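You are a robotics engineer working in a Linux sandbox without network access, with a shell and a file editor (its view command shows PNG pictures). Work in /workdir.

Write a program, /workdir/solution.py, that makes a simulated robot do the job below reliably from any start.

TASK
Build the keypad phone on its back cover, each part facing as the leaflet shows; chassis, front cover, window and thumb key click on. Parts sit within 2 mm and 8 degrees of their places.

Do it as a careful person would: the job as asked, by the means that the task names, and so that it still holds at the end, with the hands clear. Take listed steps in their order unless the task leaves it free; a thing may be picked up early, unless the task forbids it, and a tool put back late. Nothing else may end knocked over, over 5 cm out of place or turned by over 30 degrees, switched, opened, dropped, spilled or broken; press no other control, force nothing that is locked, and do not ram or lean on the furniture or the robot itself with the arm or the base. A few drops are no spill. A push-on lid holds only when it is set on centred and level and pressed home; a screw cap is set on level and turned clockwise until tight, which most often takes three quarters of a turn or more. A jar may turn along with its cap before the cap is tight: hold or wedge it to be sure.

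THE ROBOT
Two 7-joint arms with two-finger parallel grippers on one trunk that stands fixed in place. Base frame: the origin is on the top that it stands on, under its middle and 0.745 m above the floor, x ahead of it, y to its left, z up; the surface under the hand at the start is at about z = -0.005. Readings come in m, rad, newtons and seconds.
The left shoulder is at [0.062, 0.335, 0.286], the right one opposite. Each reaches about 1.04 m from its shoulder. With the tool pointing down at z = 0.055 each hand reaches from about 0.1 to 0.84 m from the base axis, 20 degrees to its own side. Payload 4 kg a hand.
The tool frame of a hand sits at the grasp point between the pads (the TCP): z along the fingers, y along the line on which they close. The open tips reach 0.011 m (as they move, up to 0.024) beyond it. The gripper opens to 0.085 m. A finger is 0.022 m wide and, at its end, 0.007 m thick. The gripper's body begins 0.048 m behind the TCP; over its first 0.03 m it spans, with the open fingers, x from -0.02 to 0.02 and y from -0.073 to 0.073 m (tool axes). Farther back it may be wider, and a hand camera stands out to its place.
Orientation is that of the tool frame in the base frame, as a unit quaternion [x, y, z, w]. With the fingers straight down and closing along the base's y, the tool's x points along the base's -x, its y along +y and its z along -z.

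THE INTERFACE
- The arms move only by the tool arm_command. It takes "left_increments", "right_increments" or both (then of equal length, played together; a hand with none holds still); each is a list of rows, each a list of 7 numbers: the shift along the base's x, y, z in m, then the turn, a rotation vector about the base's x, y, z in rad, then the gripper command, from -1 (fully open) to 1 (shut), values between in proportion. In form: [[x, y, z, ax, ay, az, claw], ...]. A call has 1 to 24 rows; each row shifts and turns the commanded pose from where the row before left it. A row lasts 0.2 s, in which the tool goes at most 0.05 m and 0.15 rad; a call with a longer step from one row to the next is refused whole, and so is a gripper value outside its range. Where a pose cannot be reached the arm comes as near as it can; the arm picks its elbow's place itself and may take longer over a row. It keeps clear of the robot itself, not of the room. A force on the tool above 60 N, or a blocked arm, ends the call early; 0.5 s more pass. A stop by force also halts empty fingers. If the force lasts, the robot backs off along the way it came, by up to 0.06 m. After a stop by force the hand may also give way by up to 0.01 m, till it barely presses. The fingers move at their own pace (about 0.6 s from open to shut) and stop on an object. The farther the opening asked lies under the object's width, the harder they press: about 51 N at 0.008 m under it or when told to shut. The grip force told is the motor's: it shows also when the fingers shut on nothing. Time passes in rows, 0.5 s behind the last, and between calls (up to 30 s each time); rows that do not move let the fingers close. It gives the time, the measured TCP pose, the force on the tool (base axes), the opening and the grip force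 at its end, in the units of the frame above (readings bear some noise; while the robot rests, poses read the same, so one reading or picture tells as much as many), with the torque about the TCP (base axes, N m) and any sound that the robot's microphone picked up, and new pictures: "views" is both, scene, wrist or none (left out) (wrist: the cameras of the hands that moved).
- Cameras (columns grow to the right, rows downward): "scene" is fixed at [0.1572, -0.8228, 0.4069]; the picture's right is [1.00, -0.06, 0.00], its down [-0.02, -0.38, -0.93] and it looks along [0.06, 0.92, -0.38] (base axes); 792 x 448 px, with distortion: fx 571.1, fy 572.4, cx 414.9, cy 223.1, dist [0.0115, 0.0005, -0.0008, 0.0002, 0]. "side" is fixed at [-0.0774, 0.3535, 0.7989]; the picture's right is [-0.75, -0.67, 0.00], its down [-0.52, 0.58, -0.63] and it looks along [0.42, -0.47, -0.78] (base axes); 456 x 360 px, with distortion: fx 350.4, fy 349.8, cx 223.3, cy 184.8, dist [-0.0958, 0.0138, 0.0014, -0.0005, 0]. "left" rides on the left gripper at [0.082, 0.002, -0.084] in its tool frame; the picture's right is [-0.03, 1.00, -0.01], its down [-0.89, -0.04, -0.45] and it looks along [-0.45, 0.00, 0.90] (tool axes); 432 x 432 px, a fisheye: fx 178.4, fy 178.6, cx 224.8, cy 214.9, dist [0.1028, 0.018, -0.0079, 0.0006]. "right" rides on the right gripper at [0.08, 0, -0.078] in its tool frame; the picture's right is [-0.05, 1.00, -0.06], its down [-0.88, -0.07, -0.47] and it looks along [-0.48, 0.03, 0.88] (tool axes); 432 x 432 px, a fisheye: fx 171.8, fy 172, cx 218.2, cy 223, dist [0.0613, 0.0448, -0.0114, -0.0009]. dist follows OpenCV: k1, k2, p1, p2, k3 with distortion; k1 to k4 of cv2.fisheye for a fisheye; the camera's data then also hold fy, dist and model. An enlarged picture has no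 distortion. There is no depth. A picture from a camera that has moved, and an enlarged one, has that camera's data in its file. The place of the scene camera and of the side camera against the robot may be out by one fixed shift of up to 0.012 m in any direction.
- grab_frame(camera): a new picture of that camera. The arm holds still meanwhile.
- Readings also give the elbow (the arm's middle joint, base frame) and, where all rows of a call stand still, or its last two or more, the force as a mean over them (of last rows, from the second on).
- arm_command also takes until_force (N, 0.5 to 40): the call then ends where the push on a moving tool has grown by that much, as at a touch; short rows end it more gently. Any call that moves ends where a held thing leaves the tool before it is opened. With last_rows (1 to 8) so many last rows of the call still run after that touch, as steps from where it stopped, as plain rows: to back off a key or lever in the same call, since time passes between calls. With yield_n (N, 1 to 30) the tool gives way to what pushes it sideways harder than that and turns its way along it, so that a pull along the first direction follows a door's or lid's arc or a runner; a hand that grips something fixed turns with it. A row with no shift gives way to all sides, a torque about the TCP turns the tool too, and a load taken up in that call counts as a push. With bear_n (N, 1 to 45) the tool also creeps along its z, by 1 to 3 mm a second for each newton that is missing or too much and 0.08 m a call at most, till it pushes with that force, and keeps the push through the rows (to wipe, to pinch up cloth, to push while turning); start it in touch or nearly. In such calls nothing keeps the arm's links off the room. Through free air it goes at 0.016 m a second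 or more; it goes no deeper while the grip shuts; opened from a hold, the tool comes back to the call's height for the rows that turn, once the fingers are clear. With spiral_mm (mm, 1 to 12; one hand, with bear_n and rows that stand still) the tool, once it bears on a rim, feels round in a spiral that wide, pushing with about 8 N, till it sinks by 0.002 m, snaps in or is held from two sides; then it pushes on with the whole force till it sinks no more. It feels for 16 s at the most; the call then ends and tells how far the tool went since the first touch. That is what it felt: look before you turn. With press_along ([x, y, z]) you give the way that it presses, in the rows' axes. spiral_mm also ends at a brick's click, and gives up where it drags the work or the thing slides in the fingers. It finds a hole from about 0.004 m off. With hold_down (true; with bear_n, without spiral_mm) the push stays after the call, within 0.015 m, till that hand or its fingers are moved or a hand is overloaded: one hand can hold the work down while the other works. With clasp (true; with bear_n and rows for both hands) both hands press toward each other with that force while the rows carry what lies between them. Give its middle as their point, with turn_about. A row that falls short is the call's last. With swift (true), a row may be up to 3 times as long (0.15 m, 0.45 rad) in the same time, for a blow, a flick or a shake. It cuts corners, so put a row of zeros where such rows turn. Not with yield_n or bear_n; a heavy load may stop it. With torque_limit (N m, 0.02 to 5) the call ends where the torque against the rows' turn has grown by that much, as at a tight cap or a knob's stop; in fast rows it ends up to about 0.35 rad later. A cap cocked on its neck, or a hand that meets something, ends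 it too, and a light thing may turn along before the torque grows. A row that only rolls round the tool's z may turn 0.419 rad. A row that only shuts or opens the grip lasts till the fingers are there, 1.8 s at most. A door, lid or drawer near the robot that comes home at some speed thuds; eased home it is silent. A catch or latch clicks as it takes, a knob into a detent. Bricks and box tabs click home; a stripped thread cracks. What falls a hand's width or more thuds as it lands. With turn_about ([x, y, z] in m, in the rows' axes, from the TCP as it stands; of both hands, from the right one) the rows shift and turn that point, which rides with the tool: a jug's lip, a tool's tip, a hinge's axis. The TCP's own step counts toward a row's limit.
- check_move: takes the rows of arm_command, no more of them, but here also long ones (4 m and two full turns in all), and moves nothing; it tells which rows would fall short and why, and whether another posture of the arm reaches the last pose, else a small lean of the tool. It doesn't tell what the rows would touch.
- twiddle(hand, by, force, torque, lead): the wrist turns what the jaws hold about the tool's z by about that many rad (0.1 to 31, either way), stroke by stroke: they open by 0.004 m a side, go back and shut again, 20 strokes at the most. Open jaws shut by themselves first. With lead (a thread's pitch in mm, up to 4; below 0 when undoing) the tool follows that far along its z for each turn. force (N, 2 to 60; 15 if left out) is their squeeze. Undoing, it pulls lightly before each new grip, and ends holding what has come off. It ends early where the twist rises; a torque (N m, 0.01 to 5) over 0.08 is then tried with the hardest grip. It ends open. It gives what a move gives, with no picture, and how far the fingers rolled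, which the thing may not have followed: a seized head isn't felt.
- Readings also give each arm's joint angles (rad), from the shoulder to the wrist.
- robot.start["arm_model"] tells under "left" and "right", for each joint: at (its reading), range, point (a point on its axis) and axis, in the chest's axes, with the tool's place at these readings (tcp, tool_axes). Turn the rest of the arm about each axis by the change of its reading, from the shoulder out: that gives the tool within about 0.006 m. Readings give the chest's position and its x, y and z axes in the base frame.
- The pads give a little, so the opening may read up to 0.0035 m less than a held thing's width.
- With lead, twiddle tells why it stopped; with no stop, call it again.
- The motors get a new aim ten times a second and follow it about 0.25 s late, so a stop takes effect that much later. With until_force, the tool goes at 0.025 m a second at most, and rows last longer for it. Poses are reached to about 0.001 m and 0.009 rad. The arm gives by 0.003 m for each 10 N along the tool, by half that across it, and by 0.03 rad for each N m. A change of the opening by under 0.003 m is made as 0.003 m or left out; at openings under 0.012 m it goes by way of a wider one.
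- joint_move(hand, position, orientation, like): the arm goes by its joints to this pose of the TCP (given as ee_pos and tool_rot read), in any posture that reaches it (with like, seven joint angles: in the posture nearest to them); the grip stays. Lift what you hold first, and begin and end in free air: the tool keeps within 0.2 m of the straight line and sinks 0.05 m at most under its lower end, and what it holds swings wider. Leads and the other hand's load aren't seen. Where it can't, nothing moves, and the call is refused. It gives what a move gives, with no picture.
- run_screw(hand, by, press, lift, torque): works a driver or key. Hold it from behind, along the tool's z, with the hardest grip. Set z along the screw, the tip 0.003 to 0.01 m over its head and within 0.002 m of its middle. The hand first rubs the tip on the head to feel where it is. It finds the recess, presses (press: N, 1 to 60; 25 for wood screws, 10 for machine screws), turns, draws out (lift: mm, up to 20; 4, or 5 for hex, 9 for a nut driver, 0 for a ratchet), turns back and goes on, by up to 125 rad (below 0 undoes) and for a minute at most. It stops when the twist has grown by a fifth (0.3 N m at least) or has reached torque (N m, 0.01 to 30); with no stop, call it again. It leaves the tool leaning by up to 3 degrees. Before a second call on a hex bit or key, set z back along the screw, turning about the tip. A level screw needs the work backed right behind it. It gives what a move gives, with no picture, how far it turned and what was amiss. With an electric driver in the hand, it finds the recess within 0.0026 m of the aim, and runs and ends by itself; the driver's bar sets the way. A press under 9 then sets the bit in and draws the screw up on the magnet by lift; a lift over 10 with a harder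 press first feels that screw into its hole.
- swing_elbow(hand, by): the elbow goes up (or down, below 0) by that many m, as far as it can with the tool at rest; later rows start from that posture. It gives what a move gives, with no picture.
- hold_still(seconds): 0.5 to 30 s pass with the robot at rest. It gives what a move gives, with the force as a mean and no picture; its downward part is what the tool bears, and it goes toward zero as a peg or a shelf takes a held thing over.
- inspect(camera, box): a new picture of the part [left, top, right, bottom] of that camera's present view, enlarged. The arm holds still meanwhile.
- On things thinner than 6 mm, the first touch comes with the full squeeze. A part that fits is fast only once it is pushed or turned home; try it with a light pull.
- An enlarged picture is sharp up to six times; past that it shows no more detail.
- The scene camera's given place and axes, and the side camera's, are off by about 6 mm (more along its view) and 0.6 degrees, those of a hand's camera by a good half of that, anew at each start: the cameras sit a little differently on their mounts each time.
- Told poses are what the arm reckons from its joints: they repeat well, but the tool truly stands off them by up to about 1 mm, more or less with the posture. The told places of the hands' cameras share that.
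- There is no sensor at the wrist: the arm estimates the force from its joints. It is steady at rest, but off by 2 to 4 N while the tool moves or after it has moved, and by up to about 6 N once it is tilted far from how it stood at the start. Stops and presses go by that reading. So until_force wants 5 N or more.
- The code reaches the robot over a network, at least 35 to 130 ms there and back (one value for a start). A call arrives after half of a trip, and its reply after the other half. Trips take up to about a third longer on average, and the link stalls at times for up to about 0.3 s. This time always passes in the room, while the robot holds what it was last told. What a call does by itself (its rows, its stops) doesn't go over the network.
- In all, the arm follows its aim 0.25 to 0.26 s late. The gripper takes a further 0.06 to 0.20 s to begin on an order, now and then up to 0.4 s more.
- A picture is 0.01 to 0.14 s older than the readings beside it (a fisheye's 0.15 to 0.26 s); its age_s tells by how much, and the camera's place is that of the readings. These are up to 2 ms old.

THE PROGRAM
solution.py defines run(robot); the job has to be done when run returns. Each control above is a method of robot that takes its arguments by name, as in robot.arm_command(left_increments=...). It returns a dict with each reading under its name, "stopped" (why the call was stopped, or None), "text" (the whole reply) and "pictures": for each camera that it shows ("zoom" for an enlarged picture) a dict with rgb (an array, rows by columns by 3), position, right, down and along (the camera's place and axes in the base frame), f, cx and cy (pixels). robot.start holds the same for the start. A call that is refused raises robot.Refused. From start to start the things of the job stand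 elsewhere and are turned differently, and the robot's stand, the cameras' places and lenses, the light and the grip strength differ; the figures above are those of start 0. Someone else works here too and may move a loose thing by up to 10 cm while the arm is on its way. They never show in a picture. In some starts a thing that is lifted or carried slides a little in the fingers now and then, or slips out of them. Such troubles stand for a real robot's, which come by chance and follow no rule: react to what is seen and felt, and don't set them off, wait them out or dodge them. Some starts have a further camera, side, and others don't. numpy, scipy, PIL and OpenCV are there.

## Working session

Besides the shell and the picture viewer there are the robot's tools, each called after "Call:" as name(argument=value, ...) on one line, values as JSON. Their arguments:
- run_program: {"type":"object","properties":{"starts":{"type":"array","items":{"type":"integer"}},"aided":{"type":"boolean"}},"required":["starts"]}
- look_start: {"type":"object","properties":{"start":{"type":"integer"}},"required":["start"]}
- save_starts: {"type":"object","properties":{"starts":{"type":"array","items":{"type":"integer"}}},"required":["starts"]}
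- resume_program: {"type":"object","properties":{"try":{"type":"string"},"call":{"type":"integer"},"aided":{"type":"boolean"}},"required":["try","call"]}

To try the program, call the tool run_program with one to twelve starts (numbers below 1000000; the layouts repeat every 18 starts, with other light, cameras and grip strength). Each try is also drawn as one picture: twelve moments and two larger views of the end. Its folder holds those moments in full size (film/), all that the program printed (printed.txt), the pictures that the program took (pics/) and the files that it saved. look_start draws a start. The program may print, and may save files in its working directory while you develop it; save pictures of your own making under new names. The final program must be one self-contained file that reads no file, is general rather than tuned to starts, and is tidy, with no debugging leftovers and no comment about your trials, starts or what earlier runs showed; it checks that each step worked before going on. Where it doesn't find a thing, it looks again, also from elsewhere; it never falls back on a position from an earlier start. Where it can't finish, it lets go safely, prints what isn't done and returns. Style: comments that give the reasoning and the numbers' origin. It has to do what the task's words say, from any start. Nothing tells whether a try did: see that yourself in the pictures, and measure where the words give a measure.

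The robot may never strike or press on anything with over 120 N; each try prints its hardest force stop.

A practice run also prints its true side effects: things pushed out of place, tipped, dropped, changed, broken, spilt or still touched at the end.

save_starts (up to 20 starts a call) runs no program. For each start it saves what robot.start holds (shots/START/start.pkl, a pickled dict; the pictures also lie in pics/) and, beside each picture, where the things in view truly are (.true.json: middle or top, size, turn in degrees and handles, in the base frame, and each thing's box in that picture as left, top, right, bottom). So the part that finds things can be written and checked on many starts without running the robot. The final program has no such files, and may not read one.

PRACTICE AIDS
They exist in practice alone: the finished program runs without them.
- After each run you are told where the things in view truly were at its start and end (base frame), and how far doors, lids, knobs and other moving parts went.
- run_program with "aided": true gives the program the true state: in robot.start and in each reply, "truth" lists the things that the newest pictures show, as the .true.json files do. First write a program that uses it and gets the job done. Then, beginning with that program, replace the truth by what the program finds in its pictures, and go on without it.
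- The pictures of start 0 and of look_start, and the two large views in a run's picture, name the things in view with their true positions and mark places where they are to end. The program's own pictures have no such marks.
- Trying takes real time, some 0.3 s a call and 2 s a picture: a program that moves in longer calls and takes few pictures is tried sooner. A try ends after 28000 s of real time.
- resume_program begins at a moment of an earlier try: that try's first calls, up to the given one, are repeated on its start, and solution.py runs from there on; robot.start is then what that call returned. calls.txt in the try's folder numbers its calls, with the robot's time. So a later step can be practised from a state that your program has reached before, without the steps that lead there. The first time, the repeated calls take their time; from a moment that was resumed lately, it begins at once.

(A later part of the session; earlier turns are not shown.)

```bash
cd /workdir; cat dev/src/70_build.py
```

```text
# ------------------------------------------------------------------ building

SQUEEZE = 3.0      # mm under a part's width: 16 to 30 N; a harder grip only rides up more
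HOVER = 9.0        # mm over the seat: clear of the tallest guides, the chassis's pins
TRIES = 16         # for each part; setting it aside or turning it over takes one

# How far a part's edges are from where they belong, at most, and which of its points stands highest.
Offset = namedtuple("Offset", "sideways up highest")


class Builder(Bench):
    """Takes the parts one by one in the leaflet's order and fits them."""

    def __init__(self, robot):
        super().__init__(robot)
        self.held = None            # (name, grasp) while a part is in the fingers
        self.bad_grasps = []        # tool poses at which the present part was not got
        self.rejected = False       # whether the present part lies by its seat and would not go home
        self.in_the_way = []        # parts to take off the phone again before going on

    def seat(self, name):
        return self.phone @ shift(*self.scale * np.array(PARTS[name].seat))

    def seat_tools(self, name, hold, start, arm=None):
        """(cost, tool pose) for each way round that puts a held part in its seat, the best first."""
        # Across the phone, a finger does not fit between the buzzer and the earpiece.
        seat = self.seat(name) @ turn(z=np.pi / 2 * (name == "buzzer"))
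        tools = [seat @ turn(z=spin) @ inv(hold) for spin in (0, np.pi)[:1 + (PARTS[name].period < 360)]]
        care = 1.0 if seems_symmetric(name) else 0.05
        costs = [self.awkwardness(tool, arm) + care * abs(wrap(yaw(tool) - yaw(start))) for tool in tools]
        return sorted(zip(costs, tools), key=lambda option: option[0])

    def options(self, name, pose, arm, relief=None):
        """The grasps of a part, the best first, with the costs of reaching and of what is in the fingers' way."""
        found = []
        for grasp in grasps(name, self.shapes[name], pose, self.scale):
            tool, cost = grasp.tool, grasp.cost + self.awkwardness(grasp.tool, arm)
            if grasp.purpose == "seat":
                cost += self.seat_tools(name, grasp.hold, tool, arm)[0][0]
            if relief:
                points = apply(tool, finger_points(grasp.width, grasp.room))
                clash = np.maximum(relief(points) - points[:, 2], 0)
                cost += 1.5 * min(clash.max(), 5) + 10 * np.mean(clash > grasp.spare)
            cost += sum(3 for bad in self.bad_grasps
                        if norm(bad[:3, 3] - tool[:3, 3]) < 3 and abs(bad[:3, 1] @ tool[:3, 1]) > 0.9)
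            found.append(grasp._replace(cost=cost))
        return sorted(found, key=lambda grasp: grasp.cost)

    def choose_arm(self, name, pose):
        def cost(arm):
            # If the robot stands askew, one shoulder is near the wall and its elbow can swing into that.
            forward = max(0, apply(inv(self.axes), arm.shoulder)[0] + 40)
            reluctance = 0.8 * (arm is not self.arm) + 8 * self.refusals[arm] + 0.07 * forward
            return self.options(name, pose, arm)[0].cost + reluctance

        return min(self.arms, key=cost)

    def carry_height(self, name, tool, hold):
        """The tool's height at which a held part and the fingers pass 8 mm over everything on the bench."""
        shape = self.shapes[name]
        tops = [apply(pose, other.points)[:, 2].max() for other, pose in self.loose(but=name)]
        tops.append(self.floor + max(self.built.height, 22))      # a part leaning on its block stands about that high
        return max(tops) + 8 + tool[2, 3] - apply(tool @ hold, shape.points)[:, 2].min()

    def holding(self):
        """The pads give 0.5 mm on a part; without one the fingers close on to their aim."""
        return self.held is not None and abs(self.arm.gap - self.held[1].width) < 1.6

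    def reach_down(self, grasp, away):
        """Bring the open fingers down beside a part. If the ground stops them, they bear on it so as not to ride up."""
        arm = self.arm
        arm.follow(inv(away) @ arm.aim, pace=4, until_force=14)
        arm.move(arm.aim, rest=1)
        for _ in range(3):
            high = arm.pose[2, 3] - grasp.tool[2, 3]
            if high > grasp.spare + 0.6:
                raise Trouble("the fingers stand on something")
            if high > 0.4:
                arm.move(shift(z=-1) @ arm.aim)

    def pick(self, name, pose, views):
        arm, shape = self.arm, self.shapes[name]
        options = self.options(name, pose, arm, self.relief(name, pose, views))
        away = shift(*20 * resting(shape, pose)[0][:3, 2])
        refused = []
        for grasp in options:
            if grasp.cost > options[0].cost + 7 * (1 + self.refusals[arm]) or len(refused) > 20:
                raise self.no_way("grip it")
            arm.opening = grasp.width + 2 * grasp.room
            if all(norm(rotvec(inv(tool) @ grasp.tool)) > 0.1 for tool in refused):
                if self.travel(away @ grasp.tool, then=[grasp.tool]):
                    break
                refused.append(grasp.tool)
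        else:
            raise self.no_way("grip it")
        note(" grasp %.1f" % grasp.cost, grasp.purpose, "room", grasp.room, "hold", grasp.hold[:3, 3], "yaw,lean", np.degrees([yaw(grasp.tool), np.pi - tilt(grasp.tool)]))  #DEV

        arm.servo(away @ grasp.tool, 0.6)
        view = arm.zoom(ring(apply(pose, shape.middle), shape.radius + 8))
        seen, share = fit([view], shape, pose, [1, 1, 0.1, 0.003, 0.003, 0.03])
        note("  there %.2f" % share, six(inv(pose) @ seen), tag(name, [view], seen))  #DEV
        if share < 0.22 or norm(seen[:3, 3] - pose[:3, 3]) > 2.5:
            self.misses.append(pose[:3, 3])
            raise Trouble("it has been moved")
        try:
            self.reach_down(grasp, away)
            # The closing fingers centre the part and square it.
            hold = shift(*(inv(arm.pose) @ grasp.tool)[:3, 3] * (1, 0, 1)) @ grasp.hold
            self.held = name, grasp._replace(hold=hold)
            arm.set_opening(grasp.width - SQUEEZE)
            note("  grip %.1f of %.1f" % (arm.gap, grasp.width), six(inv(grasp.tool) @ arm.pose), arm.force)  #DEV
            if not self.holding():
                raise Trouble(f"the fingers closed to {arm.gap:.1f} mm instead of {grasp.width:.1f}")
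        except Trouble:
            self.held = None
            self.bad_grasps.append(grasp.tool)
            self.misses.append(pose[:3, 3])      # it may have been something else
            arm.set_opening(grasp.width + 2 * grasp.room)
            raise
        self.rejected = arm.snapped = False
        arm.follow(shift(*away[:3, 3] / 3) @ arm.aim, pace=4)
        arm.rise(self.carry_height(name, arm.aim, hold), pace=8)

    def lower(self, goal, lag):
        """Straight down until the tool stays `lag` mm behind its aim (2.3 N a mm), then ease off.

        It aims little deeper than the goal, in case the part is gone, and goes at 5 mm a second, since a shell that
        meets its guides briskly can jolt the light parts out of their seats.
        """
        arm = self.arm
        top, start = arm.aim, arm.pose[2, 3]
        for depth in np.round(start - goal[2, 3]) + np.arange(-3, lag + 3, 2):
            arm.follow(shift(z=-depth) @ top, pace=1, rest=1)
            behind = depth - (start - arm.pose[2, 3])
            if behind >= lag or not self.holding():
                break
        note("  lower", arm.pose[:3, 3] - goal[:3, 3], "behind %.1f" % behind, arm.force, "gap %.1f" % arm.gap)  #DEV
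        arm.follow(shift(z=max(0, np.round(behind - 1))) @ arm.aim, pace=2, rest=1)

    def let_go(self):
        """Open by 2 mm a side, which is what the seats leave, and draw the fingers back."""
        arm, (name, grasp) = self.arm, self.held
        self.guesses[name] = [(1.0, arm.pose @ grasp.hold)]
        self.misses, self.bad_grasps, self.held = [], [], None
        arm.set_opening(grasp.width + 4)
        # The board and the seats' lips are about that much wider than the part, so the fingers may sink onto
        # their edges and wedge. Opening again 2 mm up frees them before anything is lifted off its guides.
        arm.follow(shift(z=2) @ arm.aim, rest=1)
        arm.set_opening(grasp.width + 8)
        arm.follow(shift(z=6) @ arm.aim @ shift(z=-8), pace=4)

    def resting_places(self):
        """Tool poses that lay the held part on a free spot of the mat, the best first.

        The part is then level and the right way round, or tipped toward its underside if it is being turned over.
        """
        arm, (name, grasp) = self.arm, self.held
        shape = self.shapes[name]
        if grasp.purpose == "turn":
            # At 57 degrees the hand still clears the mat, and a box on its side is well past its tipping point.
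            attitude, need = self.axes @ DOWN @ turn(y=1.0), 50
        else:
            frame, _ = resting(shape, grasp.tool @ grasp.hold)
            attitude, need = inv(frame) @ grasp.tool, shape.radius + 16
            top = (attitude @ grasp.hold)[:3, 2]
            top_to_robot = self.axes @ turn(z=np.pi - np.arctan2(top[1], top[0]))      # for a part on its side
            attitude = (self.phone if abs(top[2]) > 0.5 else top_to_robot) @ attitude
        spots, room = self.free_spots[:, :2], self.free_spots[:, 2]
        for other, pose in self.loose(but=name):
            room = np.minimum(room, outside(other.body, apply(inv(pose), np.c_[spots, 0 * room + pose[2, 3]])))
        detours = 0.01 * norm(spots - self.phone[:2, 3]) + 0.005 * norm(spots - arm.aim[:2, 3])
        costs = np.maximum(need - room, 0) + detours
        load = np.vstack([apply(grasp.hold, shape.points), finger_points(grasp.width, 2)])
        care = 4.5 if seems_symmetric(name) else 0.5
        options = []
        for spin in np.radians(range(-150, 181, 30)):
            tool = placed(turn(z=spin) @ attitude, (0, 0, 0))
            lowest = apply(tool, load)[:, 2].min()
            tool = shift(*-apply(tool @ grasp.hold, shape.middle)[:2], self.phone[2, 3] - lowest) @ tool
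            for k in np.argsort(costs)[:30]:
                goal = shift(*spots[k]) @ tool
                options.append((costs[k] + self.awkwardness(goal) + care * abs(spin), goal))
        return [goal for _, goal in sorted(options, key=lambda option: option[0])]

    def set_aside(self):
        arm, (name, grasp) = self.arm, self.held
        refused = []
        for goal in self.resting_places():
            if any(norm(tool[:3, 3] - goal[:3, 3]) < 60 and abs(wrap(yaw(tool) - yaw(goal))) < 0.1 for tool in refused):
                continue
            if self.travel(shift(z=HOVER) @ goal, self.carry_height(name, arm.aim, grasp.hold), then=[goal]):
                note(" aside", goal[:3, 3], np.degrees(yaw(goal)), arm.joints)  #DEV
                self.lower(goal, 1.5)
                return self.let_go()
            refused.append(goal)
        raise Trouble("there is no way to a free spot")

    def look_in_hand(self):
        """Measure how the part sits in the fingers; tells whether it has slid."""
        arm, (name, grasp) = self.arm, self.held
        shape = self.shapes[name]
        if not self.holding():
            raise Trouble("it has slipped out")
        view = arm.zoom(ring(apply(arm.pose @ grasp.hold, shape.middle), shape.radius + 6))
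        score, hold, slid = held_pose(view, shape, grasp.hold, [(self.built, self.phone)])
        tag(name, [view], view.tool @ hold)  #DEV
        # One picture does not tell how deep a small part has slid.
        if score < 0.15 or slid and shape.small:
            raise Trouble("it has slid in the fingers")
        self.held = name, grasp._replace(hold=hold)
        return slid

    def place(self):
        """Carry the held part over its seat, measure both from there, and set it in."""
        arm, (name, grasp) = self.arm, self.held
        height = self.carry_height(name, arm.aim, grasp.hold)
        if not any(self.travel(placed(tool, [*tool[:2, 3], max(height, tool[2, 3] + HOVER)]), height, then=[tool])
                   for _, tool in self.seat_tools(name, grasp.hold, arm.aim)):
            self.refusals[arm] += 1
            raise Trouble(f"the {arm.side} arm finds no way to the seat")
        self.look_in_hand()
        # The phone has play in its stops, and one camera place for part and phone cancels the arm's errors.
        view = arm.zoom(ring(apply(self.phone, (0, 0, 10)), 65))
        hidden = [(self.shapes[name], view.tool @ self.held[1].hold)]
        phone, share = fit([view], self.built, self.phone, [0.6, 0.6, 0.1, 0.002, 0.002, 0.01], hidden, 2)
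        note("  phone %.2f" % share, six(inv(self.phone) @ phone), tag(tuple(self.seated), [view], phone))  #DEV
        if share > 0.2:
            self.phones[arm] = phone
        for _ in range(3):
            tools = [tool for _, tool in self.seat_tools(name, self.held[1].hold, arm.aim)]
            goal = min(tools, key=lambda tool: norm(rotvec(inv(arm.aim) @ tool)))
            arm.move(shift(z=HOVER) @ goal, pace=8)
            arm.servo(shift(z=HOVER) @ goal, (0.5, 0.5, 1.2))
            if not self.look_in_hand():
                break
        with contextlib.suppress(Trouble):      # a part that snaps on may be drawn out of the fingers
            if name == "battery":
                # Fingers that open below the back cover's rim wedge in it and lift it out of its stops.
                tips = apply(arm.pose, finger_points(grasp.width, 2))[:, 2].min()
                rim = self.phone[2, 3] + self.shapes["back cover"].height
                arm.move(shift(z=np.round(rim + 1.3 - tips)) @ arm.aim, pace=2)
            else:
                self.lower(goal, 3.5)      # 8 N take it down the seat's lead-in
            note("  lower end", arm.pose[:3, 3] - goal[:3, 3], arm.force)  #DEV
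        self.let_go()

    def press(self, name, force, off_centre=(0, 0)):
        """Push on a part with shut fingers, in steps of 7 N, until it clicks or bears `force`."""
        arm = self.arm
        arm.rise(self.floor + CRUISE)
        arm.opening = 0.0
        touch = self.seat(name) @ shift(*self.scale * np.array(PARTS[name].press)) @ shift(*off_centre, tip_reach(0))
        tools = sorted((touch @ turn(z=spin) @ DOWN for spin in (np.pi / 2, -np.pi / 2)), key=self.awkwardness)
        if not any(self.travel(shift(z=6) @ tool, then=[tool]) for tool in tools):
            raise self.no_way("press it")
        top, idle, aim = arm.aim, arm.force, shift(z=-4) @ arm.aim
        try:
            for _ in range(12):
                push = arm.force - idle
                propped = norm(push) > 10 and arm.pose[2, 3] > touch[2, 3] + 2.5      # too high to be in its seat
                if arm.snapped or propped or norm(push) > force - 2:
                    break
                # The arm sags sideways as it presses; 0.15 mm for each newton takes that out.
                aim = shift(*0.15 * push[:2], -np.clip((force - norm(push)) / 2.3, 1, 3)) @ aim
                arm.follow(aim, pace=2, rest=1)
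            note("  press", arm.pose[:3, 3] - touch[:3, 3], arm.force - idle, arm.snapped)  #DEV
        finally:
            arm.follow(top, shift(z=10) @ top, pace=6)

    def offsets(self, names):
        """Look at the phone: how far each of these parts is from its seat."""
        views = self.look_at(apply(self.phone, (0, 0, 10)), 66 * self.scale)
        on_phone = list(dict.fromkeys(self.seated + names))
        whole = assembly(on_phone, self.scale)
        phone, share = fit(views, whole, self.phone, [1, 1, 0.2, 0.002, 0.002, 0.025], radius=3)
        note("  look phone %.2f" % share, six(inv(self.phone) @ phone), tag(tuple(on_phone), views, phone))  #DEV
        if share > 0.2:
            self.phones[self.arm] = placed(turn(z=heading(phone)), [*phone[:2, 3], self.phone[2, 3]])
        found = {}
        for name in names:
            shape, seat = self.shapes[name], phone @ inv(self.phone) @ self.seat(name)
            rest = [(assembly([other for other in on_phone if other != name], self.scale), phone)]
            lean = 1.5 / shape.radius
            score, pose = judge(views, shape, seat, [1.5] * 3 + [lean, lean, 0.001 if shape.round else 0.08], rest, 3.5)
            moves = apply(pose, shape.points) - apply(seat, shape.points)
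            sideways = norm(moves[:, :2]).max() if score > 0.2 else np.inf
            found[name] = Offset(sideways, moves[:, 2].max(), shape.points[moves[:, 2].argmax(), :2])
            note("   off", name, "%.2f" % score, six(inv(seat) @ pose), np.array(found[name][:2]))  #DEV
        return found

    def uncovered(self, newcomer=None):
        """The parts that lie loose in their seats with no shell over them. The screen hides too much of the board."""
        since_click = itertools.takewhile(lambda name: not PARTS[name].clicks, self.seated[:0:-1])
        return [name for name in since_click if name != "board" or "screen" not in (newcomer, *self.seated)]

    def note_strays(self, found):
        """Parts that have been knocked out of their seats count as missing again."""
        strays = [name for name, offset in found.items() if max(offset.sideways, offset.up) > 2.2]
        if "board" in strays:
            self.in_the_way = ["screen", "keypad"]
        for name in [name for name in self.seated if name in strays + self.in_the_way]:
            print(f"{name}: it has to be fitted again")
            self.guesses[name] = [(1.0, self.seat(name))]
            self.seated.remove(name)
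        self.built = assembly(self.seated, self.scale)

    def secure(self, name):
        """See that a part just set in is home, pressing it if need be, and that its neighbours still are."""
        arm, clicks = self.arm, PARTS[name].clicks
        for pressed in (False, True):
            found = self.offsets([name] if clicks else [name, *self.uncovered(name)])
            offset = found.pop(name)
            # A seat's lead-in is 1.1 mm wide and its lips are at least 1.8 mm high.
            # Short of its click a part stands 1 mm high, so one pressed flush is home even if no snap was heard.
            home = max(offset.sideways, offset.up) < 1.7
            if (arm.snapped or pressed and home and offset.up < 0.3) if clicks else home:
                break
            if pressed or offset.sideways > 2.2:
                self.rejected = True
                raise Trouble("it is not in its seat")
            if clicks:
                self.press(name, 52)      # a click takes up to 42 N, and the arm stops at 60
            else:
                self.press(name, 12, 0.4 * offset.highest)
        self.seated.append(name)
        self.note_strays(found)
        self.misses, self.bad_grasps, self.refusals, arm.snapped = [], [], Counter(), False

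    def fit_part(self, name):
        note("==", name)  #DEV
        if self.arm not in self.arms:
            self.use(self.arms[0])
        pose, views = self.find(name, self.choose_arm)
        blocked = self.rejected and not self.shapes[name].small and self.uncovered()
        # A part that was dropped over its seat may have fallen right in.
        if self.rejected or norm(pose[:3, 3] - self.seat(name)[:3, 3]) > 2.5 or tilt(pose) > 0.3:
            self.pick(name, pose, views)
            if blocked or self.held[1].purpose != "seat":
                self.set_aside()
                if blocked:      # something under the part may have been in its way
                    self.note_strays(self.offsets(self.uncovered()))
                return
            self.place()
        self.secure(name)

    def take_off(self, name):
        note("== off", name)  #DEV
        pose, views = self.find(name, self.choose_arm)
        if self.over_phone(pose[:3, 3]):
            self.pick(name, pose, views)
            self.set_aside()
        self.in_the_way.remove(name)

    def free_hand(self):
        """After trouble: lay a part that is still held on the mat, or note where it fell."""
        if self.holding():
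            try:
                return self.set_aside()
            except (Trouble, self.robot.Refused) as trouble:
                print(f"while setting it aside: {trouble}")
        if self.holding():      # no better place is left than straight below
            with contextlib.suppress(Trouble):
                self.arm.follow(shift(z=self.floor + 20 - self.arm.aim[2, 3]) @ self.arm.aim, pace=3, until_force=8)
            self.let_go()
        elif self.held:
            name, grasp = self.held
            self.guesses[name] = [(1.0, self.arm.pose @ grasp.hold)]
            self.misses, self.bad_grasps, self.held = [], [], None

    def attempt(self, label, step, *arguments):
        """Run a step; if it goes wrong, say why and get the hand free. Tells whether it went through."""
        try:
            step(*arguments)
            return True
        except (Trouble, self.robot.Refused, ValueError, cv2.error) as trouble:      # the last two: an empty picture
            print(f"{label}: {trouble}")
            if isinstance(trouble, ValueError): import traceback; note(traceback.format_exc())  #DEV
            note("TROUBLE", label, trouble)  #DEV
            with contextlib.suppress(Trouble, self.robot.Refused):
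                self.free_hand()
            return False

    def prepare(self, arm):
        self.use(arm)
        if not self.guesses:
            self.find_cover()

    def build(self):
        for arm in self.arms * 2:      # twice, as one arm may be in the other's way at first
            self.attempt("parking", arm.park)
        # Both cameras are calibrated while the back cover is still bare.
        for arm in self.arms * 3:
            if arm not in self.phones or not self.guesses:
                self.attempt("back cover", self.prepare, arm)
        self.arms = [arm for arm in self.arms if arm in self.phones]      # one calibrated arm can do most of the job
        tries = Counter()
        while self.guesses and self.missing():
            name = (self.in_the_way + self.missing())[0]
            tries[name] += 1
            if tries[name] > TRIES:
                return
            self.attempt(name, self.take_off if self.in_the_way else self.fit_part, name)


def run(robot):
    builder = Builder(robot)
    try:
        builder.build()
    finally:
        dump(builder)  #DEV
        if builder.arm:
            builder.attempt("letting go", builder.free_hand)
            builder.attempt("parking", builder.arm.park)
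    print("Not fitted: " + ", ".join(builder.missing()) if builder.missing() else "The phone is built.")
```

```bash
cd /workdir; cat dev/src/10_models.py dev/src/45_grasp.py; cat dev/exp_head.py | head -80; cat dev/_t.py
```

```text
# ------------------------------------------------------------------ shapes

Slab = namedtuple("Slab", "colour w h z0 z1 x y r kind")


def box(colour, w, h, z0, z1, x=0.0, y=0.0, r=0.0):
    """A prism on a w x h rectangle with corners of radius r."""
    return Slab(colour, w, h, z0, z1, x, y, r, "solid")


def disc(colour, d, z0, z1, x=0.0, y=0.0):
    return box(colour, d, d, z0, z1, x, y, d / 2)


def cut(*args, **kwargs):
    """A hollow in the solids listed before it."""
    return box(*args, **kwargs)._replace(kind="cut")


def mark(colour, w, h, z, x=0.0, y=0.0, r=0.0):
    """A flat patch of another colour on a face at height z."""
    return Slab(colour, w, h, z, z, x, y, r, "mark")


def dot(colour, d, z, x=0.0, y=0.0):
    return mark(colour, d, d, z, x, y, d / 2)


# Sizes as read off enlarged pictures, for a phone of 52 x 118 mm; the true scale is measured on the back cover.
# x runs across the phone, y toward its top, and z up from the part's underside. A rounded lower edge shows
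# a little above the underside.
SHAPES = {
    "back cover": [
        box("yellow", 52, 118, 0, 4.9, r=8), cut("yellow", 48, 114, 1.8, 4.9, r=6), dot("black", 8, 1.8, y=44),
        *[dot("black", 1.3, 1.8, 6.6 * np.cos(a), 20 + 6.6 * np.sin(a)) for a in np.radians(range(0, 360, 20))]],
    "camera": [box("black", 12, 12, 0.4, 6, r=1.2), box("orange", 12, 12, 6, 7, r=1.2)],
    "speaker": [disc("black", 20, 0.4, 4.7), disc("steel", 12.8, 6.85, 6.9)],
    "battery": [box("blue", 36, 54, 0.5, 7.5, r=1.5), *[mark("gold", 4, 5.6, 7.5, x, 24.2) for x in (-6, 0, 6)]],
    "chassis": [box("black", 52, 118, 0, 7, r=8), mark("steel", 30, 60, 7, y=-18)],
    "buzzer": [disc("brass", 12, 0, 5.5), disc("gold", 10.9, 5.95, 6)],
    "earpiece": [box("red", 14, 9, 0, 6, r=1.5), mark("black", 10, 4, 6)],
    "board": [
        box("green", 44, 92, 0, 3, r=1.5), mark("steel", 24.8, 23.3, 3, y=25.8), mark("black", 16.4, 3.5, 3, y=8.9),
        *[dot("gold", 5.7, 3, x, -10.2 - 6.94 * row) for x in (-10.66, 0, 10.66) for row in range(5)]],
    "screen": [
        box("steel", 38, 40, 0.3, 4.1, r=1), mark("glass", 35, 32, 4.1, y=2.5), mark("orange", 22, 4.5, 4.1, y=-17)],
    "keypad": [
        box("grey", 40, 40, 0.5, 4, r=1.5), box("grey", 35.6, 35.6, 4, 7, r=2), disc("white", 5, 7, 8.7, y=11.2),
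        mark("green", 8.4, 8.4, 7, -12, 11.2), mark("red", 8.4, 8.4, 7, 12, 11.2),
        *[mark("white", 10.1, 4.7, 7, x, 2.16 - 5.49 * row) for x in (-11.2, 0, 11.2) for row in range(4)]],
    "front cover": [
        box("yellow", 52, 118, 0, 9.5, r=8), mark("black", 16, 2.4, 9.5, y=47),
        box("brown", 43, 45, 9.5, 11.3, y=15), cut("brown", 40.6, 42.6, 9.5, 11.3, y=15),
        cut("yellow", 34.8, 36.8, 7.5, 9.5, y=15, r=1.5), cut("yellow", 37.2, 37.2, 7.5, 9.5, y=-33, r=2.5),
        cut("yellow", 48, 114, 0, 7.5, r=6)],
    "window": [box("black", 39.6, 41.6, 0.8, 2.4, r=1.4), mark("clear", 33, 35, 2.4, r=0.8)],
    "thumb key": [disc("steel", 12.4, 0, 3.9)],
}

# A disc has the same outline either way up. The speaker's magnet tells its top, the thumb key's socket its underside.
TELLTALES = {"speaker": SHAPES["speaker"][1], "thumb key": disc("grey", 6.6, 0, 0.05)}

# The four stops that hold the back cover mirror the room, so they count only as hiding what is behind them.
STOPS = [*[box("unseen", 9.6, 18, 0, 7, x=x) for x in (-30.8, 30.8)],
         *[box("unseen", 18, 9.6, 0, 7, y=y) for y in (-63.8, 63.8)]]

# The lips round the small parts' seats, which hide their lower halves.
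LIPS = {"back cover": [box("yellow", 16, 16, 1.8, 4.8, y=44, r=2), cut("yellow", 13.4, 13.4, 1.8, 4.8, y=44, r=1.2),
                       disc("yellow", 24, 1.8, 4.8, y=20), cut("yellow", 21.4, 21.4, 1.8, 4.8, y=20, r=10.7)],
        "chassis": [box("black", 17.6, 12.6, 7, 9.5, 9, 47, r=2), disc("black", 15.5, 7, 9.5, -13, 47)]}

# seat: where the part's underside belongs, in the back cover's axes; period: the turn in degrees after
# which it looks the same (0 if round); tips: how far over its underside the fingertips go; press: the spot
# on its top that takes a fingertip; clicks: whether it snaps on.
# The pads ride up over a side of which they cover less than about 3.2 mm. So flat parts are gripped deep, even
# though the fingers then land on the lips round the seat and the part falls the last 1 to 2 mm into its lead-in.
Part = namedtuple("Part", "seat period tips press clicks")
PARTS = {      # in the leaflet's order
    "back cover": Part((0, 0, 0), 360, 0, None, False),
    "camera": Part((0, 44, 1.8), 90, 2.6, (0, 0, 7), False),
    "speaker": Part((0, 20, 1.8), 0, 0.5, (0, 0, 6.9), False),
    "battery": Part((0, -25.4, 1.8), 360, 3.3, (0, 0, 7.5), False),
    "chassis": Part((0, 0, 5), 360, 2.5, (0, 0, 7), True),
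    "earpiece": Part((9, 47, 12), 180, 0.9, (0, 0, 6), False),
    "buzzer": Part((-13, 47, 12), 0, 0.8, (0, 0, 6), False),
    "board": Part((0, -9, 12), 360, -0.6, (0, 0, 3), False),
    "keypad": Part((0, -33, 15), 360, 0, (0, -5, 7), False),
    "screen": Part((0, 15, 15), 360, 0, (0, 0, 4.1), False),
    "front cover": Part((0, 0, 12), 360, 2.5, (0, -5, 11.3), True),
    "window": Part((0, 15, 21.5), 180, -1.3, (0, 0, 2.4), True),
    "thumb key": Part((0, -21.8, 22), 0, 0.3, (0, 0, 4.6), True),
}


# ------------------------------------------------------------------ ways to grip

# tool: where the hand closes; hold: the part's pose in the tool frame; room: the gap beside each finger
# on the way down; spare: how much higher the fingers might just still grip; purpose: "seat" if the part can
# go straight onto the phone, "aside" if it must be set down and gripped anew, "turn" to turn it over.
Grasp = namedtuple("Grasp", "cost tool hold width room spare purpose")

FACES = [np.eye(4), turn(x=np.pi), turn(x=-np.pi / 2), turn(x=np.pi / 2), turn(y=-np.pi / 2), turn(y=np.pi / 2)]


def resting(shape, pose):
    """A frame in the middle of the face that a part lies on, z up, and the part's size along its axes."""
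    face = max(FACES, key=lambda face: (pose @ face)[2, 2])
    size = np.abs(face[:3, :3].T) @ (shape.body.w, shape.body.h, shape.height)
    return pose @ shift(*shape.middle) @ face @ shift(z=-size[2] / 2), size


def finger_points(width, room):
    """The undersides of both fingers while they close on a part, in the tool frame.

    The tips have rounded corners, and a bracket stands out behind each pad from 10 mm up.
    """
    tips = [(x, y, up) for x, up in ((-11, 4), (-9, 1), (-6, 0), (-3, 0), (0, 0), (3, 0), (6, 0), (9, 1), (11, 4))
            for y in np.linspace(1.5, 7 + room, 5)]
    brackets = [(x, y + room, up) for x in (-8, 0, 8) for y, up in ((11, 10), (16, 14), (21, 20))]
    return np.array([(x, side * (width / 2 + y), tip_reach(width) - up)
                     for x, y, up in tips + brackets for side in (-1, 1)])


def grasps(name, shape, pose, scale):
    """The ways to take a part by two opposite sides, each with a cost for how awkward it is.

    Costs only rank the choices: 1 stands for a slight risk, 6 for having to set the part down and grip it anew.
    """
    part = PARTS[name]
    frame, size = resting(shape, pose)
    facing = pose[:3, 2] @ frame[:3, 2]
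    upright = facing > 0.9
    for spin in range(0, 360, 15 if shape.round and abs(facing) > 0.9 else 90):
        across = frame @ turn(z=np.radians(spin))
        width, length = size[:2] if spin % 180 == 0 else size[1::-1]
        if width > WIDE - 10:
            continue
        # A round part looks the same turned, so any closing line counts as its width.
        alike = upright and shape.round
        fits_seat = alike or upright and spin % 180 == 0
        offsets = [0, -4, 4] + ([-15, 15, -30, 30] if length > 80 else [-length / 2, length / 2])
        # Near a column the hand has to lean, and it can lean farther back than toward its camera.
        for offset, lean, room in itertools.product(offsets, np.radians(range(-30, 51, 10)), (4, 2)):
            # The seats leave room for fingers only at mid-length; the shells are gripped from outside the phone.
            direct = fits_seat and (abs(offset) <= 4 or length > 100) and abs(lean) < (0.4 if shape.small else 0.6)
            tips = part.tips * scale if direct else min(0.8, part.tips)
            # A leaning finger grips with the lower corner of its tip, 7 mm off its middle.
            tool = (across @ shift(y=offset, z=tips + abs(lean)) @ turn(z=np.pi / 2) @ DOWN @ turn(y=lean)
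                    @ shift(x=7 * np.sign(lean), z=-tip_reach(width)))
            hold = inv(tool) @ (across if alike else pose)
            on_pad = apply(hold, shape.middle)[0]
            if shape.small and (abs(on_pad) > 7.5 if lean == 0 else offset != 0):
                continue
            cost = 6 * abs(lean) + 0.15 * abs(offset) ** 0.7 + (room < 4)
            purpose = "seat" if direct else "aside"
            if not upright and lean < 0.2 and hold[0, 2] > -0.4 and abs(hold[1, 2]) < 0.5:
                # Leaning back lifts the camera's side; the part should then touch down before the pad's corner.
                purpose, cost = "turn", cost + 0.3 * on_pad - (30 * hold[0, 2] if hold[2, 2] > 0.7 else 0)
            spare = (shape.body.z1 if upright else size[2]) - tips - 2
            yield Grasp(cost + 6 * (purpose == "aside"), tool, hold, width, room, max(spare, 0), purpose)


def assembly(names, scale):
    """The phone built so far, in its stops, as one shape. Hollow parts come first, so as to cut no others."""
    slabs = []
    for name in sorted(names, key=lambda name: (name != "front cover", name != "back cover")):
        x, y, z = PARTS[name].seat
        slabs += [s._replace(x=s.x + x, y=s.y + y, z0=s.z0 + z, z1=s.z1 + z) for s in SHAPES[name] + LIPS.get(name, [])]
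    return Shape(slabs + STOPS, scale)


import numpy as np
from scipy.spatial.transform import Rotation
np.set_printoptions(precision=1,suppress=True,linewidth=200)
class X:
    def __init__(s,robot,watch):
        s.r=robot; st=robot.start; s.watch=watch; s.side=min(('left','right'),key=lambda k:st[k+'_ee_pos'][2]); s.show('start',st)
        s.R=Rotation.from_quat(st[s.side+'_tool_rot']).as_matrix(); print(s.side,'z axis',(100*s.R[:,2]).round(),'y axis',(100*s.R[:,1]).round(),st[s.side+'_joint angles'])
    def show(s,t,rep):
        s.p=1000*np.array(rep[s.side+'_ee_pos']); s.gap=1000*rep[s.side+'_finger_gap']; s.f=np.array(rep[s.side+'_ft_force']); T=rep.get('truth') or []
        T=T.values() if isinstance(T,dict) else T
        if t=='one': print(str(list(T)[:1])[:400])
        print(t,s.p,s.f,'%.1f'%s.gap,rep[s.side+'_grip_force'],rep.get('heard') or '',rep['stopped'] or '',*['%s %s'%(w[:3],1000*np.array(o.get('centre',o.get('middle')))) for w in s.watch for o in T if w in str(o.get('name'))])
    def go(s,t,d,op,pace=2,rest=1,views='both'):
        d=np.array(d,float); n=max(1,int(np.ceil(np.linalg.norm(d)/pace))); c=1-2*op/85
        s.show(t,s.r.arm_command(**{s.side+'_increments':[[*(d/n/1000).tolist(),0,0,0,c]]*n+[[0]*6+[c]]*rest},**({'views':views} if views else {})))
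    def lower(s,w,lag=3.5):
        z=s.p[2]; last=0
        for depth in (6,8,10,12,14):
            s.go('down%d'%depth,(0,0,last-depth),w-3); last=depth; behind=depth-(z-s.p[2])
            if behind>=lag: break
        s.go('ease',(0,0,max(0,round(behind-1))),w-3)
from data import *
import json
r='053_start1053'; A={}
for side,first,n in (('right',0,26),('left',26,8)):
    a,V=replay(r,side,first,n)
    cov=V[-4:]
    guess=shift(325,-100,3)@turn(z=np.radians(-87)); scale=1.017
    pose,vote=align(cov,Shape(SHAPES['back cover'],scale),guess,(14,14,24)); fix=a.camera_fix
    for _ in range(2): fix,pose,scale,sh=calibrate(a.finger_views,cov,fix,pose,scale)
    a.camera_fix=fix; print(six(pose),scale,np.array(sh),a.gains); A[side[0]]=a
def view(k,a):
    f='/workdir/runs/%s/pics/%03d_zoom.png'%(r,k); a.gap=80
    d=dict(json.load(open(f[:-3]+'json')),rgb=np.ascontiguousarray(cv2.imread(f)[...,::-1]))
    a.pose=View(d).told@inv(a.mount)
    return View(d,a)
shape=Shape(SHAPES['earpiece'],scale); ims=[]; keep={}
for sd,ks,pt in (('l',(275,279),(408,-210)),('l',(1422,1426),(408,-210)),('r',(1526,1530),(408,-210)),('r',(439,442),(160,335)),('r',(1457,1461),(193,415))):
    W=[view(k,A[sd]) for k in ks]
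    g=shift(*pt,pose[2,3]+4)@turn(x=np.pi)@shift(*-shape.middle)
    s,p=pin_down(W,'earpiece',shape,g,shape.radius+25)
    print(ks,'%.2f'%s,six(p),np.degrees(tilt(p)),[round(likeness(v,shape,p),2) for v in W],apply(p,shape.middle))
    ims+=[draw(v,[(shape,p)],k=2,crop=200,txt=str(k)) for v,k in zip(W,ks)]; keep[ks]=W,p
pickle.dump((keep,scale,pose),open('/tmp/W1053.pkl','wb'))
grid(ims,5)
```

```bash
cd /workdir; cat dev/src/60_bench.py
```

```text
# ------------------------------------------------------------------ the bench: moving about and looking

# Places of the camera about what it looks at (ahead, left, up), far enough apart to give its height
# and off the vertical, where the lamp glares. The fingers are then 70 mm up and clear the leaflet's foot.
CLOSE_EYES = [(-45, 55, 165), (-45, -55, 165), (-100, 0, 165), (-95, 90, 165), (-95, -90, 165),
              (0, 110, 165), (0, -110, 165)]
SIDE_EYES = [(-20, 110, 150), (-20, -110, 150)]
COVER_EYES = [(-60, 0, 260), (-30, 80, 160), (-30, -80, 160), (-80, 0, 170)]
# Places of the tool (x, y either side) from which the whole bench is pictured, taken in turn.
SURVEY_SPOTS = [(340, 170), (390, 110), (310, 130)]
LEAFLET_SLOPE = np.radians(54)      # of its stand
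CRUISE = 65.0      # height of the empty tool over the mat: the fingertips then clear the finished phone by 15 mm
BLOCK, MAT = 7.0, 4.0      # height of the blocks that some parts lie on; thickness of the mat


class Bench:
    """What is known about the work, and the moves that find it out. One arm works at a time."""

    def __init__(self, robot):
        self.robot = robot
        self.arms = [Arm(robot, side) for side in ("right", "left")]
        self.arm = None
        self.refusals = Counter()      # by arm: how often it could not reach or find the present part
        # Each arm misjudges its place by up to 1 mm and each camera has its own brightness.
        self.phones, self.mat_colours = {}, {}
        self.scale, self.shapes, self.built = None, {}, None
        self.seated = ["back cover"]
        self.guesses = {}              # by loose part: [(score, pose)], the likeliest first
        self.misses = []               # where the present part was expected in vain
        self.axes = np.eye(4)          # on the mat under the phone, x toward the leaflet
        self.mat_bounds = np.array([(-100, -260), (120, 260)])      # in those axes; on the safe side until seen
        self.survey_spots = itertools.cycle(SURVEY_SPOTS)
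        self.free_spots = None         # rows of x, y and the bare mat's radius round that point

    @property
    def phone(self):
        return self.phones[self.arm]

    @property
    def floor(self):
        return self.axes[2, 3]

    def missing(self):
        return [name for name in PARTS if name not in self.seated]

    def loose(self, but=None):
        """(shape, pose) of the loose parts, where they most likely lie."""
        return [(self.shapes[name], self.guesses[name][0][1]) for name in self.missing()
                if name != but and self.guesses.get(name)]

    def over_phone(self, point):
        return outside(self.shapes["back cover"].body, apply(inv(self.phone), point)) < 0

    def off_mat(self, points):
        """How far points lie outside the mat's edges; negative on it."""
        local = apply(inv(self.axes), points)[..., :2]
        return np.maximum(self.mat_bounds[0] - local, local - self.mat_bounds[1]).max(-1)

    # ---- moving

    def intrusion(self, tool, with_leaflet=True):
        """How deep the hand reaches into the table, the leaflet or the next work place.

        The leaflet leans back from the mat's far edge; a rack of tall things stands 125 mm left of its far left corner.
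        """
        tips = [(0, y, 10, 12) for y in (-self.arm.opening / 2, self.arm.opening / 2)]
        balls = np.vstack([HAND, tips])
        ahead, left, up = apply(inv(self.axes @ shift(*self.mat_bounds[1])) @ tool, balls[:, :3]).T
        leaflet = np.minimum((ahead - 5) * np.sin(LEAFLET_SLOPE) - up * np.cos(LEAFLET_SLOPE), 295 - up)
        rack = np.minimum(ahead + 15, left - 105)
        depths = np.maximum(leaflet, rack) if with_leaflet else rack
        return max(0, (depths + balls[:, 3]).max(), (balls[:, 3] - up)[:len(HAND)].max())

    def awkwardness(self, tool, arm=None):
        """A cost in the units of a grasp's."""
        turned = abs(wrap(yaw(tool) - heading(self.axes)))
        return 0.3 * (arm or self.arm).strain(tool) + self.intrusion(tool) + 0.15 * turned

    def travel(self, goal, height=None, then=()):
        """Go to a pose if there is a way there and on through the poses in `then`; tells whether there was."""
        arm = self.arm
        # The leaflet is narrower than the mat, so a part seen beside it can be fetched. The rack has a 15 mm margin.
        if self.intrusion(goal, with_leaflet=False) > 10:
            return False
        arm.raise_elbow()
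        pace = arm.ROW_MM if height is None else 20      # a part that slips at 0.1 m/s does not fly far
        height = self.floor + CRUISE if height is None else height
        allowed = max(self.intrusion(arm.aim), self.intrusion(goal)) + 2
        for via in (None, apply(self.axes, (0, 0, 0))):
            paths = (arm.route(goal, height + extra, via) for extra in (0, 30, 70, 130, 260))
            path = next((path for path in paths if max(map(self.intrusion, path)) <= allowed), None)
            if path and arm.can_follow([*path, *then]):
                arm.move(*path, pace=pace, rest=3)
                return True
        return False

    def no_way(self, aim):
        """Put the arm back into its plain posture, and favour the other one for the next try."""
        self.refusals[self.arm] += 1
        self.arm.get_ready()
        return Trouble(f"the {self.arm.side} arm finds no way to {aim}")

    def use(self, arm):
        if arm is not self.arm:
            if self.arm:
                self.arm.park()
            self.arm = arm
            arm.get_ready()
            note("ARM", arm.side)  #DEV
        if not arm.finger_views:
            arm.study_fingers()
        if self.phones and arm not in self.phones and not self.measure_cover(next(iter(self.phones.values()))):
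            raise self.no_way("measure the phone")

    # ---- looking

    def look_at(self, point, radius, eyes=CLOSE_EYES, count=2, axes=None):
        """Pictures of a circle from `count` places. The hand turns about the point where it has to."""
        arm = self.arm
        arm.rise(self.floor + CRUISE)
        arm.opening = WIDE
        options = []
        for (rank, eye), spin in itertools.product(enumerate(eyes), np.radians(range(-150, 181, 30))):
            frame = placed(self.axes if axes is None else axes, point) @ turn(z=spin)
            tool = frame @ shift(*eye) @ DOWN @ shift(*-arm.mount[:3, 3])
            lift = self.intrusion(tool) / np.cos(LEAFLET_SLOPE)
            tool = shift(z=lift) @ tool
            options.append((self.awkwardness(tool) + 0.02 * lift + abs(np.sin(spin)) + 0.3 * rank, tool))
        views = []
        for _, tool in sorted(options, key=lambda option: option[0])[:40]:
            eye = (tool @ arm.mount)[:3, 3]
            if all(norm(eye - view.told[:3, 3]) > 85 for view in views) and self.travel(tool):
                views.append(arm.zoom(ring(point, radius)))
                if len(views) == count:
                    return views
        raise self.no_way("look from")

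    def picture_bench(self):
        """Enlarged pictures of the left and of the right of the bench, overlapping in the middle."""
        arm = self.arm
        x, y = next(self.survey_spots)
        arm.rise(self.floor + CRUISE)
        arm.opening = WIDE
        halves = []
        for sign in (1, -1):
            # Leaning back by 0.15 rad moves the fingers out of the way of the far parts.
            if self.travel(shift(x, sign * y, 330) @ turn(y=0.15) @ DOWN):
                corners = itertools.product(range(-60, 570, 210), range(-200, 490, 230))
                halves.append((sign, [arm.zoom([(u + du, sign * (v + dv), 0) for du in (-10, 105, 220)
                                                for dv in (-10, 115, 240)]) for u, v in corners]))
        return halves

    def maps(self, halves):
        """Each half as one picture, true to scale 9 mm up, about where the parts' tops are."""
        for _, views in halves:
            for view in views:
                view.pose = view.told @ self.arm.camera_fix
        return [overhead(views, (-60, 145 * sign - 345), (570, 145 * sign + 345), self.floor + 9, 1.0)
                for sign, views in halves]

    def measure_cover(self, guess):
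        """Calibrate the arm's camera on the back cover; tells whether that was there."""
        arm = self.arm
        # The phone's long side points at the leaflet.
        self.axes = placed(turn(z=wrap(heading(guess) + np.pi / 2, np.pi)), guess[:3, 3])
        views = self.look_at(guess[:3, 3], 85, COVER_EYES, 4)
        trials = []
        for scale in [self.scale] if self.scale else np.linspace(0.88, 1.12, 13):
            pose, vote = align(views, Shape(SHAPES["back cover"], scale), guess, (14, 14, 24))
            trials.append((vote, (pose, scale)))
        fix, (pose, scale) = arm.camera_fix, best_of(trials)[1]
        for _ in range(2):
            fix, pose, scale, shares = calibrate(arm.finger_views, views, fix, pose, scale)
        # The outline is the same end for end; the lens hole and the grille tell the top.
        shape = Shape(SHAPES["back cover"], scale)
        ends = [judge(views, shape, pose @ turn(z=spin), [0.5] * 3 + [0.002] * 3, radius=1.2) for spin in (0, np.pi)]
        note("cover", arm.side, six(fix), six(pose), "%.4f" % scale, np.array(shares), ends[0][0], ends[1][0])  #DEV
        if ends[1][0] > ends[0][0]:
            fix, pose, scale, shares = calibrate(arm.finger_views, views, fix, ends[1][1], scale)
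        if min(shares[-len(views):]) < 0.25 or not any(closed_floor(view, pose) for view in views):
            return False
        arm.camera_fix, self.phones[arm] = fix, pose
        self.axes = placed(turn(z=wrap(heading(pose) + np.pi / 2, np.pi)), pose[:3, 3])
        beside = apply(pose, [(x, y, 0) for x in (-42, -36, 36, 42) for y in range(-60, 61, 6)])
        self.mat_colours[arm] = np.median([sample(view.rgb, view.project(beside)) for view in views], axis=(0, 1))
        self.scale = (scale + (self.scale or scale)) / 2
        self.shapes = {name: Shape(slabs, self.scale) for name, slabs in SHAPES.items()}
        self.built = assembly(self.seated, self.scale)
        return True

    def find_cover(self):
        """Find and measure the back cover, then spot the other parts in the same pictures."""
        halves = self.picture_bench()
        shape = Shape(SHAPES["back cover"])
        found = [[(score, pose) for score, pose in search(view, "back cover", shape, 4) if closed_floor(view, pose)]
                 for view in self.maps(halves)]
        # A drawing on the leaflet is not at the table's height, so the two halves put it in different places.
        pairs = [(a[0] * b[0], a[1], b[1]) for a, b in itertools.product(found[0], found[-1])
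                 if norm(a[1][:2, 3] - b[1][:2, 3]) < 30] if found else []
        for _, one, other in sorted(pairs, key=lambda pair: -pair[0])[:2]:
            middle = (one[:2, 3] + other[:2, 3]) / 2
            if self.measure_cover(shift(*middle) @ turn(z=heading(one))):
                return self.read_maps(self.maps(halves))
        raise Trouble("the back cover is not to be seen")

    def survey(self):
        self.read_maps(self.maps(self.picture_bench()))

    def read_maps(self, maps):
        """Note the mat's edges, its free spots and where each missing part may be."""
        if not maps:
            raise self.no_way("picture the bench")
        mat, free = [], []
        for view in maps:
            bare = (mat_like(cv2.medianBlur(view.rgb, 5), self.mat_colours[self.arm]) & view.seen).astype(np.uint8)
            patches = cv2.morphologyEx(bare, cv2.MORPH_OPEN, np.ones((7, 7)))
            _, labels, sizes, _ = cv2.connectedComponentsWithStats(patches)
            # The board may have the mat's hue, but covers only 4000 square mm.
            mat.append(view.spots[(sizes[:, cv2.CC_STAT_AREA] > 5000)[labels] & (labels > 0)])
            room = cv2.distanceTransform(bare, cv2.DIST_L2, 5)
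            free.append(np.dstack([view.spots[..., :2], room])[::10, ::10].reshape(-1, 3))
        mat = apply(inv(self.axes), np.concatenate(mat))[:, :2]
        if len(mat):
            self.mat_bounds = np.percentile(mat, (0.2, 99.8), axis=0)
        self.free_spots = np.concatenate(free)

        # Small parts resemble details of large ones and the leaflet's drawings, so such places count for less.
        taken = [(Shape([box("unseen", 76, 142, 0, 7)], self.scale), self.phone)]

        def credit(name, point):
            covered = any(outside(shape.body, apply(inv(pose), point)) < 1 for shape, pose in taken)
            behind, beside = apply(inv(self.axes), point)[:2] - self.mat_bounds[1]
            on_robot = np.abs(point[:2] - self.arm.posts).max(1).min() < 55      # its feet are 100 mm square
            if on_robot or self.off_mat(point) > 200 or behind > 100:      # farther than anyone moves a part
                return 0.0
            if beside > 90 and name not in ("chassis", "front cover"):      # the next work place's plugs and cables
                return 0.0
            return 0.3 if covered or behind > 5 else 1.0

        note("mat", self.mat_bounds.ravel())  #DEV
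        for name in sorted(self.missing(), key=lambda name: -self.shapes[name].radius * (name != "thumb key")):
            shape, guesses = self.shapes[name], []
            found = [(score * credit(name, apply(pose, shape.middle)), pose)
                     for view in maps for score, pose in search(view, name, shape, 14 if shape.round else 4)]
            for score, pose in sorted(found, key=lambda item: -item[0]):
                if score > 0.03 and all(norm(pose[:2, 3] - kept[:2, 3]) > 12 for _, kept in guesses):
                    guesses.append((score, pose))
            self.guesses[name] = guesses
            taken += [(shape, pose) for score, pose in guesses[:1] if score > 0.15]
            note("  spot", name, *["%.2f %s" % (s, np.round(p[:2, 3])) for s, p in guesses[:3]])  #DEV

    def look_for(self, name, guess):
        """Look closely where a part is guessed to be: (score, pose, pictures)."""
        shape = self.shapes[name]
        point = apply(guess, shape.middle)
        point[2] = self.floor + (self.built.height - 4 if self.over_phone(point) else 4)
        for _ in range(3):
            views = self.look_at(point, shape.radius + 20)
            guess = shift(*point - apply(guess, shape.middle)) @ guess
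            score, pose = pin_down(views, name, shape, guess, shape.radius + 25)
            note(" look", name, point, "%.2f" % score, six(pose) if score else "", tag(name, views, pose))  #DEV
            if score < 0.15:
                break
            if norm(apply(pose, shape.middle) - point) < 12:
                return score, pose, views
            point = apply(pose, shape.middle)      # well off the middle it may be cut off, so look again
        return 0.0, guess, views

    def likeliest(self, guesses):
        """The best of (score, pose) guesses; each miss at a place halves its score."""
        return best_of((score * 0.5 ** sum(norm(pose[:2, 3] - miss[:2]) < 12 for miss in self.misses), pose)
                       for score, pose in guesses)[1]

    def find(self, name, choose_arm):
        """The exact pose of a loose part, and close pictures of it. If it has gone, the bench is searched anew."""
        doubtful = []
        for look in range(8):
            last = look == 7      # with no clear match anywhere, the best of the doubtful ones will do
            if look in (1, 4):
                self.survey()
            guess = self.likeliest(doubtful if last else self.guesses[name])
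            if guess is None:
                continue
            self.use(choose_arm(name, guess))
            self.misses.append(guess[:3, 3])      # also if the arm does not get there
            score, pose, views = self.look_for(name, guess)
            if score > 0.22 and (last or convincing(name, self.shapes[name], score, pose, guess)):
                pose = self.refine(name, pose, views)
                self.guesses[name] = [(score, pose), *(other for other in self.guesses[name] if other[1] is not guess)]
                self.misses.pop()
                return pose, views
            self.misses.append(guess[:3, 3])
            if score > 0.22:
                doubtful.append((score, pose))
        self.refusals[self.arm] += 1      # the other arm's camera may do better
        raise Trouble("it is not to be seen")

    def refine(self, name, pose, views):
        """Settle what the outline leaves open: which way a disc or a part on its side faces, and the exact height."""
        shape = self.shapes[name]
        if abs(pose[2, 2]) < 0.7 and shape.small:
            edgewise = turn(z=np.arctan2(pose[1, 2], pose[0, 2]) + np.pi / 2)
            views = self.look_at(apply(pose, shape.middle), shape.radius + 15, SIDE_EYES, axes=edgewise)
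        pose = right_way_round(views, name, shape, pose, self.scale)
        if seems_symmetric(name) and tilt(pose) < 0.8:      # of the turns that look alike, the nearest to the phone's
            turned = heading(pose) - heading(self.phone)
            pose = pose @ turn(z=wrap(turned, np.radians(PARTS[name].period)) - turned)
        tag(name, views, pose)  #DEV
        frame, _ = resting(shape, pose)
        # A level part lies on the table, the mat or a block; that tells its height about as well as the pictures do.
        step = min(self.phone[2, 3] + np.array([-MAT, 0, BLOCK * self.scale]) - frame[2, 3], key=abs)
        if tilt(frame) < 0.015 and abs(step) < 2:
            pose, _ = fit(views, shape, shift(z=0.6 * step) @ pose, [1, 1, 0.05, 0.002, 0.002, 0.02], radius=1.2)
        return pose

    def relief(self, name, pose, views):
        """A function that tells how high things stand at points round a part, the part itself left out."""
        shape = self.shapes[name]
        half = int(shape.radius) + 30
        corner = apply(pose, shape.middle)[:2] - half
        xs, ys = np.meshgrid(*[np.arange(2.0 * half)] * 2)
        ground = np.dstack([xs + corner[0], ys + corner[1], 0 * xs + self.phone[2, 3]])
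        phone = [(self.built, self.phone)] * bool(norm(pose[:2, 3] - self.phone[:2, 3]) < half + 75)
        shown, bare = np.zeros((2, *xs.shape), bool)
        for view in views:
            eye, pixels = view.pose[:3, 3], view.project(ground)
            hits = cast([(shape, pose), *phone, *hand_things(view)], eye, unit(ground - eye).reshape(-1, 3))
            in_sight = view.covers(pixels) & np.isinf(hits.depth).reshape(xs.shape)
            shown |= in_sight
            bare |= in_sight & mat_like(sample(cv2.medianBlur(view.rgb, 5), pixels), self.mat_colours[self.arm])
        # What hides the mat from every side is taken for a block; specks under 3 mm are print or fringes.
        off_mat = self.off_mat(ground)
        blocks = cv2.erode((shown & ~bare & (off_mat < -3)).astype(np.uint8), np.ones((3, 3)))
        heights = np.where(cv2.dilate(blocks, np.ones((5, 5))), BLOCK * self.scale, np.where(off_mat < 8, 0, -MAT))
        if phone:
            above = ground.reshape(-1, 3) + 50 * UP
            depths = cast(phone, above, np.tile(-UP, (len(above), 1))).depth
            heights = np.maximum(heights, 50 - depths.reshape(xs.shape))
        for other, other_pose in self.loose(but=name):      # their height is not known, so as if on a block
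            heights[(outside(other.body, apply(inv(other_pose), ground)) < 3) & ~bare] = BLOCK + other.height + 1
        heights = (heights + self.phone[2, 3]).astype(np.float32)
        return lambda points: sample(heights, points[:, :2] - corner)
```

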